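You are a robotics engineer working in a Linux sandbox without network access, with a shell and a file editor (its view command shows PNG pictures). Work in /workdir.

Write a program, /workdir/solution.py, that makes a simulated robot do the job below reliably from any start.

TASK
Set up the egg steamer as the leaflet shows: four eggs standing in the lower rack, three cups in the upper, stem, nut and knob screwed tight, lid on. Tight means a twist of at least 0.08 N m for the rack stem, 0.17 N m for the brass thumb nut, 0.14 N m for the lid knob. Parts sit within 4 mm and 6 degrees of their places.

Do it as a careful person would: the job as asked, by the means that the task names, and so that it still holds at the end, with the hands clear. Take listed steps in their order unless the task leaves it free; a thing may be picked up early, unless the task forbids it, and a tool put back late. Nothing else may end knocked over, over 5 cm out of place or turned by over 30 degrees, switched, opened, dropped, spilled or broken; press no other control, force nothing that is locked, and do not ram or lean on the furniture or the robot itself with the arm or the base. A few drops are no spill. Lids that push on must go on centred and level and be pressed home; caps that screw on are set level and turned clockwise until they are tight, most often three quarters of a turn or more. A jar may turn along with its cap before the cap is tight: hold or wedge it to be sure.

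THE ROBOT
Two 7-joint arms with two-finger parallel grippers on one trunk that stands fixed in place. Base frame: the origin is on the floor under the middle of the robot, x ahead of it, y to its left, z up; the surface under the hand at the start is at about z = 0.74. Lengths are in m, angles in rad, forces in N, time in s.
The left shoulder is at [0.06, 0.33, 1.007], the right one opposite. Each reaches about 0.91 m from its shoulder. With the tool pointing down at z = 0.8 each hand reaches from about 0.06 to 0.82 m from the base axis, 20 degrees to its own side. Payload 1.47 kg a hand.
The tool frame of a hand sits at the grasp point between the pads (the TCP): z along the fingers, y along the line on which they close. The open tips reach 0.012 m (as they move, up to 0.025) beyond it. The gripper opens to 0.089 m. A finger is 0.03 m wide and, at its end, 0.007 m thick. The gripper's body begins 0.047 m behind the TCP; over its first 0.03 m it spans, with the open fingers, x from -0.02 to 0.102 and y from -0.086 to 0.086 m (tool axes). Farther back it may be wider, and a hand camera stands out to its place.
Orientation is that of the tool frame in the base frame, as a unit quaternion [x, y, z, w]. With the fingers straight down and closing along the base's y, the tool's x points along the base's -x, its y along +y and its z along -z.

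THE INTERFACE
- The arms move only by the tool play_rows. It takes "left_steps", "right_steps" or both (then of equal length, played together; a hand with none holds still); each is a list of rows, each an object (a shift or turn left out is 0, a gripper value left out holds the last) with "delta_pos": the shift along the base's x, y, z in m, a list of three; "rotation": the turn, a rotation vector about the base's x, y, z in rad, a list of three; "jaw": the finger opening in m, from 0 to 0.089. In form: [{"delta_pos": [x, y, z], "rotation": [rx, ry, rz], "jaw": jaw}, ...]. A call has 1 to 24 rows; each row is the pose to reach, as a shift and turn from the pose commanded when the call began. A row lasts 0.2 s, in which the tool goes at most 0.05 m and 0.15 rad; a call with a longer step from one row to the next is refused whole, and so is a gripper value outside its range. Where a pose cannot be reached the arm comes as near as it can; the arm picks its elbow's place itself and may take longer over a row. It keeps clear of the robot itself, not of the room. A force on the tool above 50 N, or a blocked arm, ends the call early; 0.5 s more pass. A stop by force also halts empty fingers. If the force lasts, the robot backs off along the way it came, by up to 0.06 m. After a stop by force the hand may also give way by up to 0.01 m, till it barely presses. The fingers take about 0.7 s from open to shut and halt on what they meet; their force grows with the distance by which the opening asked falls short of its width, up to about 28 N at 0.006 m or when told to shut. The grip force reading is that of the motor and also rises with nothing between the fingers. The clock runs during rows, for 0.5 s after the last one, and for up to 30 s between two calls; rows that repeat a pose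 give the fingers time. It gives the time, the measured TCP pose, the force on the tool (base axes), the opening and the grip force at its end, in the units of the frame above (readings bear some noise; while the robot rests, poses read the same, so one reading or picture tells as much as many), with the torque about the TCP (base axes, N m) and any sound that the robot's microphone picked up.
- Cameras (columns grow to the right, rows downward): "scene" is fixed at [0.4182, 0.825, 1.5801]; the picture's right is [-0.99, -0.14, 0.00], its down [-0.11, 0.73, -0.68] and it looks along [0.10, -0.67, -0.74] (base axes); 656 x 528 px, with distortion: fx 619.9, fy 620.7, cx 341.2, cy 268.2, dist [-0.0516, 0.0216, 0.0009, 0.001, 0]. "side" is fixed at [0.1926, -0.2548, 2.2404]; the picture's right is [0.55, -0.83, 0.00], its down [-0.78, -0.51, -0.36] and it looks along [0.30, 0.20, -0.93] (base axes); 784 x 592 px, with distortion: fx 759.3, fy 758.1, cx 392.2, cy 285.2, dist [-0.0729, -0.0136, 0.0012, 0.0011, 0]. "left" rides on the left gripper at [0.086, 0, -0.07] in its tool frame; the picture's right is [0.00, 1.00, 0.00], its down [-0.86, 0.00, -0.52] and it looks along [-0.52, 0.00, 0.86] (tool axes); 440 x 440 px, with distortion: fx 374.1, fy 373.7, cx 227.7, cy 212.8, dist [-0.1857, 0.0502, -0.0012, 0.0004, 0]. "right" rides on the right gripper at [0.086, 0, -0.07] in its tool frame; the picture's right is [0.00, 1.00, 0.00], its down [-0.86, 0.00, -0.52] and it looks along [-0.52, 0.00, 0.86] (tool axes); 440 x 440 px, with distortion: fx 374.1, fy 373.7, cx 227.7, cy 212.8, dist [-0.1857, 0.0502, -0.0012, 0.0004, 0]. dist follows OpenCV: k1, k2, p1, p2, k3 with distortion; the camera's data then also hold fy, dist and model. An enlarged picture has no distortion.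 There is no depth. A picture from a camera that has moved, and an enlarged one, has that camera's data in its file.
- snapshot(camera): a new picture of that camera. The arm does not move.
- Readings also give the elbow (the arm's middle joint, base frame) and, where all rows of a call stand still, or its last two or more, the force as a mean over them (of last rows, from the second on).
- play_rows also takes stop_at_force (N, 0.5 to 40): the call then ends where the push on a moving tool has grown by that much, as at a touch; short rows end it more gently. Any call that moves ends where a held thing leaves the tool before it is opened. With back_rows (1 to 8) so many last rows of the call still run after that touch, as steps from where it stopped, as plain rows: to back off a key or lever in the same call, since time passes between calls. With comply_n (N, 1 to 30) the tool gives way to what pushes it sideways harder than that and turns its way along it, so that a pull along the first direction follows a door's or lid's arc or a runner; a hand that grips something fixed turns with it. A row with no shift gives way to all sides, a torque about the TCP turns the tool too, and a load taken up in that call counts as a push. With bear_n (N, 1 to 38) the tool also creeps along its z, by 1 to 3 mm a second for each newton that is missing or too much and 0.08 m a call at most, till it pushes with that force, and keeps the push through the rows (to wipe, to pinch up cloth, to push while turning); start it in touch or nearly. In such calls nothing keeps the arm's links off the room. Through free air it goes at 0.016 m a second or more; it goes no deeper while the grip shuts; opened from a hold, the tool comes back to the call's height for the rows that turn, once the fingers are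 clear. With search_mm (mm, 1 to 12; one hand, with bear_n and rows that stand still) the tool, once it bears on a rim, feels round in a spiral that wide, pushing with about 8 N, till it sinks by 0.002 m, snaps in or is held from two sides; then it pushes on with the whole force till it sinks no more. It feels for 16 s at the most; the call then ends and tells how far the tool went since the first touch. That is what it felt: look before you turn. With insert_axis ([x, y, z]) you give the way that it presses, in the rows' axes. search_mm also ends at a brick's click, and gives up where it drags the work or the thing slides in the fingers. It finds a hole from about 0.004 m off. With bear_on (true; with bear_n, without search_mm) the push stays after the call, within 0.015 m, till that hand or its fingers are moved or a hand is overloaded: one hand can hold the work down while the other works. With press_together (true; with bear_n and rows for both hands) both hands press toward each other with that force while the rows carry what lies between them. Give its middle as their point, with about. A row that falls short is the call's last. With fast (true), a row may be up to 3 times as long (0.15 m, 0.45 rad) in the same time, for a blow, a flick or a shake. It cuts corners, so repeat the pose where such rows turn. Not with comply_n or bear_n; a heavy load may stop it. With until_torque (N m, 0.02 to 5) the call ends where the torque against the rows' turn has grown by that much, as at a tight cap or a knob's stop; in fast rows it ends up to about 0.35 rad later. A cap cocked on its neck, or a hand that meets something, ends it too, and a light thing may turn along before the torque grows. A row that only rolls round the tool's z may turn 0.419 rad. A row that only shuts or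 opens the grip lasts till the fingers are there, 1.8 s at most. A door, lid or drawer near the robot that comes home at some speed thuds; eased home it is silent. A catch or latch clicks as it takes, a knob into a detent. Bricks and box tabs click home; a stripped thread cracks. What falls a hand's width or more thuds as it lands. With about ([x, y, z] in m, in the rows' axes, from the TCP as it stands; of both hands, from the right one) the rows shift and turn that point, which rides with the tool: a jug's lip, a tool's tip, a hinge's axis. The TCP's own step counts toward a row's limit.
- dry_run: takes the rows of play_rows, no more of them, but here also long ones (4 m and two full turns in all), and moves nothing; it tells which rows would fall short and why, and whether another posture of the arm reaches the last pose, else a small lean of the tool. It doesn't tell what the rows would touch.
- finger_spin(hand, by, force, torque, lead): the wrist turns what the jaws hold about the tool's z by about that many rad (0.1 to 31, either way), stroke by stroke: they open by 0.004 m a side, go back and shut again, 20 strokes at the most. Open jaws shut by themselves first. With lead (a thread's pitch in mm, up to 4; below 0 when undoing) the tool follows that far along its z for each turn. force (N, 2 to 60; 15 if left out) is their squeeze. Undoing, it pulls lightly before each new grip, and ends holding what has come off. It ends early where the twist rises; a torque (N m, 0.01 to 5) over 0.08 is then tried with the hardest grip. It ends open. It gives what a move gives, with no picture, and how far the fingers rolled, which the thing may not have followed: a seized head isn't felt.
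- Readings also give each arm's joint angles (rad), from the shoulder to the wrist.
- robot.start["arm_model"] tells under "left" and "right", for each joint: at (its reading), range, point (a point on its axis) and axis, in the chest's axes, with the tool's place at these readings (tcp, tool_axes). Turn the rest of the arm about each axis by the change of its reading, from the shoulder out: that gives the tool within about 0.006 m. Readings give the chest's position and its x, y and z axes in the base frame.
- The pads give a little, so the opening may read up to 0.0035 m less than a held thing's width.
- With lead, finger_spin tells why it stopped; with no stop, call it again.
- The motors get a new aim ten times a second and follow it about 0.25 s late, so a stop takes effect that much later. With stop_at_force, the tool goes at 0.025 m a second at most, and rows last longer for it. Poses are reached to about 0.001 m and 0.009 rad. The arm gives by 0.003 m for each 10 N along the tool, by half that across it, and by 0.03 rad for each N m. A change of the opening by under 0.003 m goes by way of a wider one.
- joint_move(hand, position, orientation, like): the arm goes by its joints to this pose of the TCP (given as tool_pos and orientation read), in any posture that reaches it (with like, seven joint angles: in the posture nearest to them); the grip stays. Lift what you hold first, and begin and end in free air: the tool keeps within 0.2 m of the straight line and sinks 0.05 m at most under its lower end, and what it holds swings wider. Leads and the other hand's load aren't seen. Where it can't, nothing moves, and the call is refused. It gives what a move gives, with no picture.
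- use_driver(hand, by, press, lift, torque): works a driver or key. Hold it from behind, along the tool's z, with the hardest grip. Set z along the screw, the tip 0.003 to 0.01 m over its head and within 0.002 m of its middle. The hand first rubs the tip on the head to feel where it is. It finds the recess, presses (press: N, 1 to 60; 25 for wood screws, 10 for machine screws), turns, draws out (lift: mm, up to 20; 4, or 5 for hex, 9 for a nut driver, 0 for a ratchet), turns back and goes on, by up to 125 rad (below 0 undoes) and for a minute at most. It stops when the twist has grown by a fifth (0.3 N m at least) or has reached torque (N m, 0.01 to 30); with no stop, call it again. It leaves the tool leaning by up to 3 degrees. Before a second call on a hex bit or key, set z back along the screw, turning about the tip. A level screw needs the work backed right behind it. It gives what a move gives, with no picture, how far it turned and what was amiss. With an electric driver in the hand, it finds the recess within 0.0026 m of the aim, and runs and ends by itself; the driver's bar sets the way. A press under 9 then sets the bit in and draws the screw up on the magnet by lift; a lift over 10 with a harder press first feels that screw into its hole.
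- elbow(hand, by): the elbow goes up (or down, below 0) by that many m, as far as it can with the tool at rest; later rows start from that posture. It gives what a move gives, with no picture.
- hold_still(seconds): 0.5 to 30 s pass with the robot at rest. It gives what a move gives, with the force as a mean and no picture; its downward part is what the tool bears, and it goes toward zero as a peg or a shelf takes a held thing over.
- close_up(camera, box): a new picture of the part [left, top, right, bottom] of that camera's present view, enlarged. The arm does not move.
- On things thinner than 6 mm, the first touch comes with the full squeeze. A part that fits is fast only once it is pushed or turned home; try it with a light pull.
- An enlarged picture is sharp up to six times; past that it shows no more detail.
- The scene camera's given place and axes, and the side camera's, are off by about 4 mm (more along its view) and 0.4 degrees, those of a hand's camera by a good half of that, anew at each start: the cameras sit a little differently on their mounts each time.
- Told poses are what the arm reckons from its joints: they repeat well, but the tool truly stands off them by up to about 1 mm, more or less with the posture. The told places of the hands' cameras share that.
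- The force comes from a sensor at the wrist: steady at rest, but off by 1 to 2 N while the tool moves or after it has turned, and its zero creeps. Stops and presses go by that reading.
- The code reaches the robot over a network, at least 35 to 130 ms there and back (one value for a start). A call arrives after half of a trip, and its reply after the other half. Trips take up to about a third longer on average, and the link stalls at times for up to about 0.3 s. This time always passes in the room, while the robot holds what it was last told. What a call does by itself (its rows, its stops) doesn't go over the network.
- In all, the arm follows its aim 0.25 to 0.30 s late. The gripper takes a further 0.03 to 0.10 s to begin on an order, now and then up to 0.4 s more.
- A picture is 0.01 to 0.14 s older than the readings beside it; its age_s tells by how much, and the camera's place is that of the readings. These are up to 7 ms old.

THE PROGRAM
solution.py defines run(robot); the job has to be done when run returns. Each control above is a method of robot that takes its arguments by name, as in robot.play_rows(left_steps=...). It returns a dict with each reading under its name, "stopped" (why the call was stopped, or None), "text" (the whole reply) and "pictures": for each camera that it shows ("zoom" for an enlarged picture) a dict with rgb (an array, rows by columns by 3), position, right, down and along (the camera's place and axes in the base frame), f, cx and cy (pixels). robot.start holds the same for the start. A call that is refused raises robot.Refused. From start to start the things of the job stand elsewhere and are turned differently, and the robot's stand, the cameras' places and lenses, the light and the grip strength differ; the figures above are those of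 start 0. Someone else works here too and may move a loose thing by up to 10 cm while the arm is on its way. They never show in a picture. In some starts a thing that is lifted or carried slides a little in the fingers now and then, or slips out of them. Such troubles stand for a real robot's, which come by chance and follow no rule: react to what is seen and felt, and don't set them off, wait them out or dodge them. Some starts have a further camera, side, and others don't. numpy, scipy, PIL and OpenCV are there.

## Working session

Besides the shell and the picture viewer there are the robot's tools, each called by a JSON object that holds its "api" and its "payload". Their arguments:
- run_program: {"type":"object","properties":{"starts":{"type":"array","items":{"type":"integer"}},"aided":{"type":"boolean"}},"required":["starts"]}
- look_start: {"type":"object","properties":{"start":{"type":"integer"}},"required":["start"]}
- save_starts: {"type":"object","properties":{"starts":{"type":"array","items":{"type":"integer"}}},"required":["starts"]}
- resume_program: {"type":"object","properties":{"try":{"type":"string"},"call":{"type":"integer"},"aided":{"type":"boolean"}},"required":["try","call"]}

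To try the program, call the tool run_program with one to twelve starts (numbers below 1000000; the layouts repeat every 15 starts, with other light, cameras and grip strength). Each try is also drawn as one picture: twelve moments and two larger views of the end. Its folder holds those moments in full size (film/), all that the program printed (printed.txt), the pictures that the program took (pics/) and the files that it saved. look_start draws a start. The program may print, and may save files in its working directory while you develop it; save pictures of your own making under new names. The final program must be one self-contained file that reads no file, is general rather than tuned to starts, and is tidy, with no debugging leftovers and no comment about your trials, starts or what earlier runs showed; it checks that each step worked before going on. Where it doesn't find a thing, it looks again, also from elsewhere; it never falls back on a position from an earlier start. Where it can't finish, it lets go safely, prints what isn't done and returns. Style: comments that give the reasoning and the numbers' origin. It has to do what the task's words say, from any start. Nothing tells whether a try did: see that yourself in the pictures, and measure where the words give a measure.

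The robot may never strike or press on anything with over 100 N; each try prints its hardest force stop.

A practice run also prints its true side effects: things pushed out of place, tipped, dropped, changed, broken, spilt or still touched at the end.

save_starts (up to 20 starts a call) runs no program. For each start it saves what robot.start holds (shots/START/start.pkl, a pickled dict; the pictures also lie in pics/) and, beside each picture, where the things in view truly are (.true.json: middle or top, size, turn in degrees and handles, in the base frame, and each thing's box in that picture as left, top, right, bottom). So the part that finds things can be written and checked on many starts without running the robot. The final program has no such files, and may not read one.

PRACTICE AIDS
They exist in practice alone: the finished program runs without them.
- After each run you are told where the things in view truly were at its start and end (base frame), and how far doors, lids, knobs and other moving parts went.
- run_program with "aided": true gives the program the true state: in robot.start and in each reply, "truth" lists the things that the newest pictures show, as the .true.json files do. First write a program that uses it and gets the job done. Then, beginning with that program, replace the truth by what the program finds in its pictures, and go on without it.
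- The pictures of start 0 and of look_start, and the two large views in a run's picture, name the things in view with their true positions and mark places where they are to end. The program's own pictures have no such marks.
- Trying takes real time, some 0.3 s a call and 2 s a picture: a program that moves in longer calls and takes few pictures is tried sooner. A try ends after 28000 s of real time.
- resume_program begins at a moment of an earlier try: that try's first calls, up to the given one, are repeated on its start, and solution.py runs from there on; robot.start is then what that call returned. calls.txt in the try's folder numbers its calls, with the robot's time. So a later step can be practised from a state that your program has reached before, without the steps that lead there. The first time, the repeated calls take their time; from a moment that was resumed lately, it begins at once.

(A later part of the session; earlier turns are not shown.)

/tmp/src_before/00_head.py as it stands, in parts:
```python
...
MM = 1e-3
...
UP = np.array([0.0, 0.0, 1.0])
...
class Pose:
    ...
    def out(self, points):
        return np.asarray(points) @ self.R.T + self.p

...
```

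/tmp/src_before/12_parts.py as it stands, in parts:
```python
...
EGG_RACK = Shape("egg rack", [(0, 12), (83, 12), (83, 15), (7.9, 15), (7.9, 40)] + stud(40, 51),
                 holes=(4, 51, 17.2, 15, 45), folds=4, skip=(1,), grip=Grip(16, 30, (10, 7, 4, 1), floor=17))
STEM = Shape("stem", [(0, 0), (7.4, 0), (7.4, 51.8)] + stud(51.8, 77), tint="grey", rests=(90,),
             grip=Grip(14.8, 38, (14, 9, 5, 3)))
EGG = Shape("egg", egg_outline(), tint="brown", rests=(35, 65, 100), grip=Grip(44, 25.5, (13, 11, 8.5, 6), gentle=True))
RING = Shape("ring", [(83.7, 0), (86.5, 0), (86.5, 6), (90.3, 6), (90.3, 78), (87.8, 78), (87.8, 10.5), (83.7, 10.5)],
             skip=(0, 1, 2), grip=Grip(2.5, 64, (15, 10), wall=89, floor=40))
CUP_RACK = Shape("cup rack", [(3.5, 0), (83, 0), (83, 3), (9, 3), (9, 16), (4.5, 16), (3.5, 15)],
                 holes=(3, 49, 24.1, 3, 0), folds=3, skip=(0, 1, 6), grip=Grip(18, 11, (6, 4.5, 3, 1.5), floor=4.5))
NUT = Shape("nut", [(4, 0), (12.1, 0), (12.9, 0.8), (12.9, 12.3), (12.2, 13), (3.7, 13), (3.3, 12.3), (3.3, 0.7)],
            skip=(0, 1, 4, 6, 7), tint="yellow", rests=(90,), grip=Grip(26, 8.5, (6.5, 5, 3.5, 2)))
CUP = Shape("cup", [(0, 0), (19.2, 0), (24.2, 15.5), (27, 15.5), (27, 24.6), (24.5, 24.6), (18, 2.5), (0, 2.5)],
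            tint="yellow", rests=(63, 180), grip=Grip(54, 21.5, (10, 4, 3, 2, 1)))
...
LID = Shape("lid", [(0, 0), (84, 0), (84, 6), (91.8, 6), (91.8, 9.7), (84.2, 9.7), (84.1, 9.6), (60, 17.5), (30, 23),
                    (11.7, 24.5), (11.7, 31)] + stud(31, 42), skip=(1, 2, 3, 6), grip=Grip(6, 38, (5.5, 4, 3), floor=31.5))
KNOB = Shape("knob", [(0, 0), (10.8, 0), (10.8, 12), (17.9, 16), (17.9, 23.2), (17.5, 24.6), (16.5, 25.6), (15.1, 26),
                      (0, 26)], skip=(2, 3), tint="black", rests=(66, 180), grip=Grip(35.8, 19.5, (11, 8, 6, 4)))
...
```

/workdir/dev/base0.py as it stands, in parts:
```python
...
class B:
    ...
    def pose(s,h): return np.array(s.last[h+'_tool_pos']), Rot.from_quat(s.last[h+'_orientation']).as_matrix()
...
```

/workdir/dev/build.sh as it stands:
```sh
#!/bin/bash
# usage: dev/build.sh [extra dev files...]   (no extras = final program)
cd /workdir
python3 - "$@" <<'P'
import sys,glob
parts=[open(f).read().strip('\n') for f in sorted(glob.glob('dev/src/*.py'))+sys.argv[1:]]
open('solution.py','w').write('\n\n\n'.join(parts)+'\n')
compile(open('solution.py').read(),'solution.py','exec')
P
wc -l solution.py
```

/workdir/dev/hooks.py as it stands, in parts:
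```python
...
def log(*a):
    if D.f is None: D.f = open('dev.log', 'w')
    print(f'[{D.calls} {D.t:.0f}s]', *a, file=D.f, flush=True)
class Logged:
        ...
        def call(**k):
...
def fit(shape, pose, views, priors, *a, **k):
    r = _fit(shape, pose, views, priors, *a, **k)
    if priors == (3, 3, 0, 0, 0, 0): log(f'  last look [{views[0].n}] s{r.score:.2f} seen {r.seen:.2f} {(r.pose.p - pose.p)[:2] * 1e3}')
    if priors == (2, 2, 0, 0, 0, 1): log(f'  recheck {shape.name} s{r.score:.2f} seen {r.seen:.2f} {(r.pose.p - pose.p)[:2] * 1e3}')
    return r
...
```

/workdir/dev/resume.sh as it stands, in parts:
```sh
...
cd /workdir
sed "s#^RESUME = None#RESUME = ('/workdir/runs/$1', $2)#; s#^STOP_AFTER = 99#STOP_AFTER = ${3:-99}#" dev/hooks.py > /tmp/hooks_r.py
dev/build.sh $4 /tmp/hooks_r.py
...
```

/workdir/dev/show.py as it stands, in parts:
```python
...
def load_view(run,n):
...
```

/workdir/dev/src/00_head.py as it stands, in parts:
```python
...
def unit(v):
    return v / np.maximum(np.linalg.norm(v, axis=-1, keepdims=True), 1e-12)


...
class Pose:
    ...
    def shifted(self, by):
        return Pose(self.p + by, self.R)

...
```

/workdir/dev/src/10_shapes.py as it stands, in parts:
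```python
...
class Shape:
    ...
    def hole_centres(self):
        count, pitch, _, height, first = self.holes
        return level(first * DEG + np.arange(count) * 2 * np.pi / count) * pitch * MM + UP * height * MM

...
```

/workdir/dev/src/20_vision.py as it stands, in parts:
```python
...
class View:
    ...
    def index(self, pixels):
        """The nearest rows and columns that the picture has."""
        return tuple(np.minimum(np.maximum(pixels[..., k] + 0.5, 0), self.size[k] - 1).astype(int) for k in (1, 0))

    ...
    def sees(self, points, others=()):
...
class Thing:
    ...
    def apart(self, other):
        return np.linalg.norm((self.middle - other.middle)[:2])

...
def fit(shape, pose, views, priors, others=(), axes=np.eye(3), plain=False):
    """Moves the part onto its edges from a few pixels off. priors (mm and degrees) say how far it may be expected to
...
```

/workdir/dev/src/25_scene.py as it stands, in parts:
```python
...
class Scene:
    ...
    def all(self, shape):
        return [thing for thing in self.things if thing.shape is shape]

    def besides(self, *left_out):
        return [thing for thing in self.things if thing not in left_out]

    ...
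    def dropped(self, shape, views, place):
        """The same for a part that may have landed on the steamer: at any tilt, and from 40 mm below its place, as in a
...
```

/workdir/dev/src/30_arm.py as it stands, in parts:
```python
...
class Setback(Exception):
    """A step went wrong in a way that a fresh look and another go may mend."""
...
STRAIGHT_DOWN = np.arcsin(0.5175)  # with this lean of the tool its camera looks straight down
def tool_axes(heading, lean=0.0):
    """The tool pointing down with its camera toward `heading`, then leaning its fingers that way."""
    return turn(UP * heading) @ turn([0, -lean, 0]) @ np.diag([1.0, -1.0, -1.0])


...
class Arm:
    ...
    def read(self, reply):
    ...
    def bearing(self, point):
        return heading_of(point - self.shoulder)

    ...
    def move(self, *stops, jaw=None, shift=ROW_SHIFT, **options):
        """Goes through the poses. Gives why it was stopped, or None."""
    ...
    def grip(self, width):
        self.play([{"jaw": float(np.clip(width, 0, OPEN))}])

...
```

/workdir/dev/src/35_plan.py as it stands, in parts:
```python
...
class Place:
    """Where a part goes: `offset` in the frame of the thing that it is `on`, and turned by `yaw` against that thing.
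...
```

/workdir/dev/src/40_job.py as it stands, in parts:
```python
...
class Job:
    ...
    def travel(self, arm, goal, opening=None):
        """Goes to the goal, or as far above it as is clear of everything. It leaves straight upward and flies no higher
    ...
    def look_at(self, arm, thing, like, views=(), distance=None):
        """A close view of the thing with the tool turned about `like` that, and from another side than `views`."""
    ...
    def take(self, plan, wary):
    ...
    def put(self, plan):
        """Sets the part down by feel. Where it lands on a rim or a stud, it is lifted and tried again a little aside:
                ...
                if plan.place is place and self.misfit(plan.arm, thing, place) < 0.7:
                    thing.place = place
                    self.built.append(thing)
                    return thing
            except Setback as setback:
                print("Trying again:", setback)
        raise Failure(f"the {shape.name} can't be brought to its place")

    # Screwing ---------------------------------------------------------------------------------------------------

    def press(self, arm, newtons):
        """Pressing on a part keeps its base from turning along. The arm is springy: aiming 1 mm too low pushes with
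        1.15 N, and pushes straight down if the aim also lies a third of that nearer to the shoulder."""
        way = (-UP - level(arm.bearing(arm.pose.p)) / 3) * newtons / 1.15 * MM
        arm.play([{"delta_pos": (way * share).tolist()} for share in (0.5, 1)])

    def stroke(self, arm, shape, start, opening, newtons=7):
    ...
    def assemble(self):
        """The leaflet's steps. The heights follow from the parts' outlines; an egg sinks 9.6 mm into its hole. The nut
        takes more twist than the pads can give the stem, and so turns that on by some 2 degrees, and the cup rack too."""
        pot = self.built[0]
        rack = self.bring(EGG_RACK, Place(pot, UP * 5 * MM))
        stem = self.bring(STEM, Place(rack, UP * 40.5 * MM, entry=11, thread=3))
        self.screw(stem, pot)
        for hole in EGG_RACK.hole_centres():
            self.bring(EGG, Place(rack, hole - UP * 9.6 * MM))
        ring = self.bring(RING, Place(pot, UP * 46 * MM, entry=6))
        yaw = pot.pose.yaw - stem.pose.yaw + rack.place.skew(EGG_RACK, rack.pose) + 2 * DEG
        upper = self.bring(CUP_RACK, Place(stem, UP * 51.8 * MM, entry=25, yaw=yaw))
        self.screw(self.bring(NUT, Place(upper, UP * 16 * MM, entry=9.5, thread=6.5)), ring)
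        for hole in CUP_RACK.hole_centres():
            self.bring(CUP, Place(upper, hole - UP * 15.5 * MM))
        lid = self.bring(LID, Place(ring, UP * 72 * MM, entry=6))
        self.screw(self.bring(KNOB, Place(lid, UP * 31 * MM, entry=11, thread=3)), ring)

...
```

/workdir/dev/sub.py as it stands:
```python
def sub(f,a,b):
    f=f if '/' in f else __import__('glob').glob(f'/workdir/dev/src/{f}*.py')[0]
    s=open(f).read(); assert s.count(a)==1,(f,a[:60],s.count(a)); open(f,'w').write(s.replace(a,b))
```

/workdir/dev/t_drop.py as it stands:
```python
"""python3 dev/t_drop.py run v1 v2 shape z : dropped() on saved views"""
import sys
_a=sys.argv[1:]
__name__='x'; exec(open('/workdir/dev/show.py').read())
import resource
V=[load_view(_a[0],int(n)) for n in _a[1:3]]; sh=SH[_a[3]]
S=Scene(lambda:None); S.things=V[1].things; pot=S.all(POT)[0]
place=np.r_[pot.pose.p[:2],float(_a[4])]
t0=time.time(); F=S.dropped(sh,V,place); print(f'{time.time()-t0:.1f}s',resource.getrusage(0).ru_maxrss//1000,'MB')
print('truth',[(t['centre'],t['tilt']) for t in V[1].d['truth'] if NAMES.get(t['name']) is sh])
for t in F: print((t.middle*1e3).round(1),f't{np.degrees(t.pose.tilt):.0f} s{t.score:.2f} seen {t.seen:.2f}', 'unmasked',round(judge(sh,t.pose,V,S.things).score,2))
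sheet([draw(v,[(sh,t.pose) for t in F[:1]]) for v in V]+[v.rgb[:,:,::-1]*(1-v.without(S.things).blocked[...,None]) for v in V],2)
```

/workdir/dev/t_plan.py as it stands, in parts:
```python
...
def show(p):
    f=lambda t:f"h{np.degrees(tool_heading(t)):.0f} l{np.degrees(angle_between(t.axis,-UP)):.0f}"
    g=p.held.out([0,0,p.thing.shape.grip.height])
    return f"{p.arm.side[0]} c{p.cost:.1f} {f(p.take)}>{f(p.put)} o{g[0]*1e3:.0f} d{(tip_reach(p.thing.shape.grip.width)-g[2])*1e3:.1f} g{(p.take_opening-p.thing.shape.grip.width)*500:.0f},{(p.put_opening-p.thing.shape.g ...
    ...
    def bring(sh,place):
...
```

View /tmp/m.png

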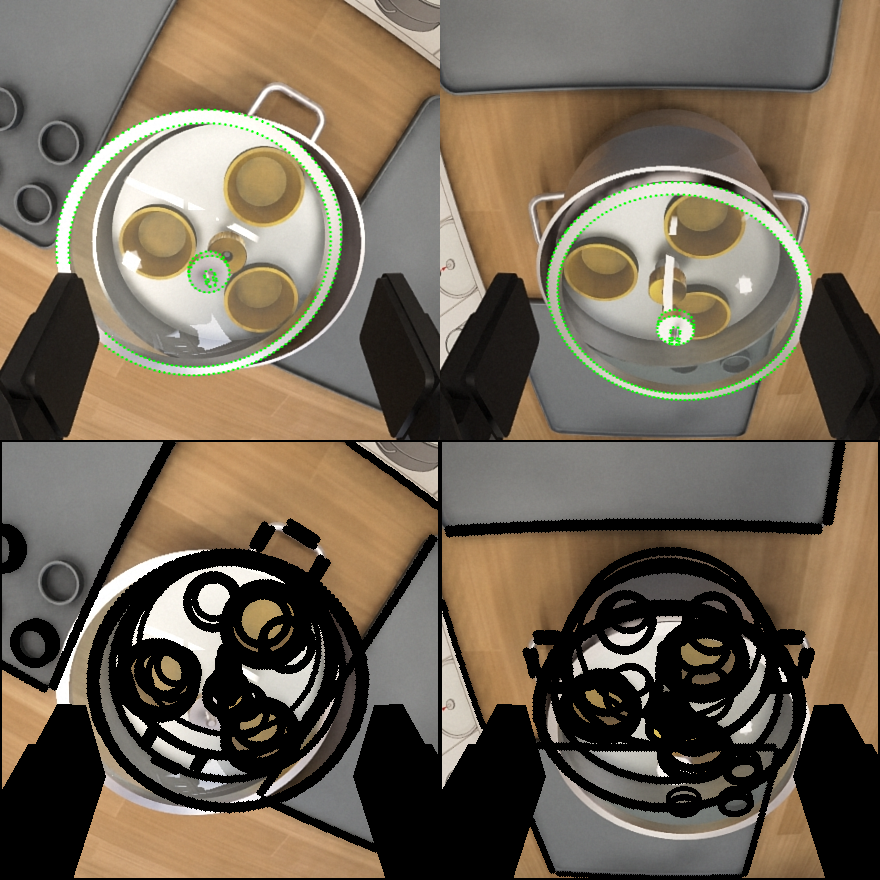

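```bash
cd /workdir; cat > /tmp/e3.py <<'E'
import sys; sys.path.insert(0,'/workdir/dev')
from sub import sub
sub('20','for point in points[self.sees(points)]:','for point in points[self.sees(points, [other for other in things if other is not thing])]:')
E
python3 /tmp/e3.py; python3 dev/t_drop.py 024_start33 90 91 lid 0.858
cat > /tmp/c1.py <<'E'
__name__='x'; exec(open('/workdir/dev/show.py').read())
import re
for n in (23,25,29,32,34,35,36,44):
    run=f'024_start{n}'; L=open(f'/workdir/runs/{run}/dev.log').read()
    for step,name,sh in ((9,'pot',EGG),(16,'ring',CUP)):
        k=int(re.search(rf'examine \[(\d+).*?\] {name} ',L[L.index(f'STEP {step} '):]).group(1))
        v=load_view(run,k); out=[]
        for t in v.things:
            if t.shape is sh:
                o=[x for x in v.things if x is not t]
                f=fit(sh,t.pose,[v],(2,2,0,0,0,0),o); out.append(f'{f.score:.2f}/{f.seen:.1f}/{f.apart(t)*1e3:.1f}')
        print(n,sh.name,k,*out, end=' | ')
        if sh is CUP:
            S=Scene(lambda:None); S.things=v.things; v2=load_view(run,k-1)
            print('phantom lid',[round(t.score,2) for t in S.dropped(LID,[v,v2],S.all(RING)[0].pose.p+UP*.072)])
E
python3 /tmp/c1.py
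```

```text
2.3s 142 MB
truth [([0.611, -0.021, 0.883], 9)]
[610.9 -20.7 882.8] t9 s0.78 seen 1.21 unmasked 0.78
23 egg 53 0.86/1.0/0.5 0.82/1.0/0.9 0.73/1.0/0.3 0.75/1.0/0.6 | 23 cup 87 0.73/0.7/0.9 0.70/0.7/0.4 0.70/0.7/1.2 | phantom lid []
25 egg 48 0.59/1.0/0.5 0.46/1.0/0.6 0.56/0.9/0.8 0.56/1.0/0.3 | 25 cup 79 0.71/0.8/0.3 0.57/0.7/0.6 0.76/0.8/0.3 | phantom lid [np.float64(0.38)]
29 egg 50 0.84/1.0/0.9 0.76/1.0/0.8 0.80/1.0/1.3 0.88/1.0/0.4 | 29 cup 78 0.81/0.7/0.3 0.77/0.7/0.4 0.81/0.8/0.8 | phantom lid [np.float64(0.4)]
32 egg 47 0.88/1.0/1.2 0.73/1.0/1.1 0.75/0.9/1.6 0.87/1.0/0.6 | 32 cup 78 0.80/0.8/0.7 0.75/0.7/2.0 0.77/0.7/2.0 | phantom lid [np.float64(0.28)]
34 egg 52 0.85/1.0/0.4 0.74/1.0/0.2 0.71/0.9/0.4 0.84/1.0/0.7 | 34 cup 79 0.78/0.8/0.2 0.76/0.7/0.6 0.75/0.7/0.3 | phantom lid [np.float64(0.31)]
35 egg 48 0.88/1.0/0.7 0.66/1.0/0.3 0.75/1.0/0.2 0.87/1.0/0.4 | 35 cup 84 0.77/0.8/0.8 0.74/0.7/1.4 0.81/0.8/0.5 | phantom lid [np.float64(0.27)]
36 egg 52 0.87/1.0/0.5 0.81/1.0/0.3 0.81/0.9/0.3 0.88/1.0/0.3 | 36 cup 90 0.79/0.7/0.2 0.82/0.7/1.5 0.81/0.8/0.2 | phantom lid [np.float64(0.28)]
44 egg 48 0.80/1.0/1.0 0.51/1.0/0.9 0.75/1.0/0.6 0.88/1.0/0.3 | 44 cup 75 0.81/0.8/0.4 0.71/0.7/1.5 0.80/0.8/1.3 | phantom lid [np.float64(0.34)]
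```

```bash
cd /workdir; cat > /tmp/e4.py <<'E'
import sys; sys.path.insert(0,'/workdir/dev')
from sub import sub
sub('40','''    # Screwing ---''','''    def fill(self, rack, shape, depth):
        """Brings a part to each of the rack's holes. Before they are covered, one more view makes sure that none has been
        disturbed meanwhile."""
        things = [self.bring(shape, Place(rack, hole - UP * depth)) for hole in rack.shape.hole_centres()]
        arm = min(self.arms, key=lambda arm: arm.parked)
        views = [self.look_at(arm, rack, tool_axes(arm.bearing(rack.middle), STRAIGHT_DOWN))]
        for thing in things:
            found = fit(shape, thing.pose, views, (2, 2, 0, 0, 0, 0), self.scene.besides(thing))
            if found.score < 0.35 or found.apart(thing) > 3.5 * MM:
                self.built.remove(thing)
                self.bring(shape, thing.place)

    # Screwing ---''')
sub('40','''        for hole in EGG_RACK.hole_centres():
            self.bring(EGG, Place(rack, hole - UP * 9.6 * MM))
''','''        self.fill(rack, EGG, 9.6 * MM)
''')
sub('40','''        for hole in CUP_RACK.hole_centres():
            self.bring(CUP, Place(upper, hole - UP * 15.5 * MM))
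''','''        self.fill(upper, CUP, 15.5 * MM)
''')
sub('dev/hooks.py','''    if priors == (2, 2, 0, 0, 0, 1):''','''    if priors == (2, 2, 0, 0, 0, 0): log(f'  verify [{views[0].n}] {shape.name} s{r.score:.2f} {(r.pose.p - pose.p)[:2] * 1e3}')
    if priors == (2, 2, 0, 0, 0, 1):''')
E
python3 /tmp/e4.py
cat > dev/t_dropper.py <<'E'
# ---- dev: lets parts go over the steamer, to practise finding them there ----
_put0 = Job.put
class DR: rng = None; done = set()
_P_DROP = {EGG_RACK: 0.3, STEM: 0.3, RING: 0.3, CUP_RACK: 0.35, NUT: 0.4, CUP: 0.5, LID: 0.6, KNOB: 0.7}
def _put_drop(self, plan):
    shape, arm = plan.thing.shape, plan.arm
    if DR.rng is None: DR.rng = np.random.default_rng(int(self.built[0].pose.p[0] * 1e7))
    if plan.place.on in self.built and shape in _P_DROP and shape not in DR.done:
        DR.done.add(shape)
        if DR.rng.random() < _P_DROP[shape]:
            back = DR.rng.uniform(0, 0.035 if shape.radius > 0.05 else 0.06)
            self.travel(arm, plan.put.shifted(UP * (plan.place.entry + 0.035) + unit((plan.take.p - plan.put.p) * [1, 1, 0]) * back))
            arm.grip(arm.width + 0.012); arm.call('hold_still', seconds=1.0); arm.move(arm.pose.shifted(UP * 0.03)); arm.grip(0)
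            raise Setback(f'DROP TEST {shape.name} back {back * 1e3:.0f}')
    return _put0(self, plan)
Job.put = _put_drop
E
dev/build.sh dev/t_dropper.py dev/hooks.py; cp -r dev/src dev/snap/src_026
```

```text
1983 solution.py
```

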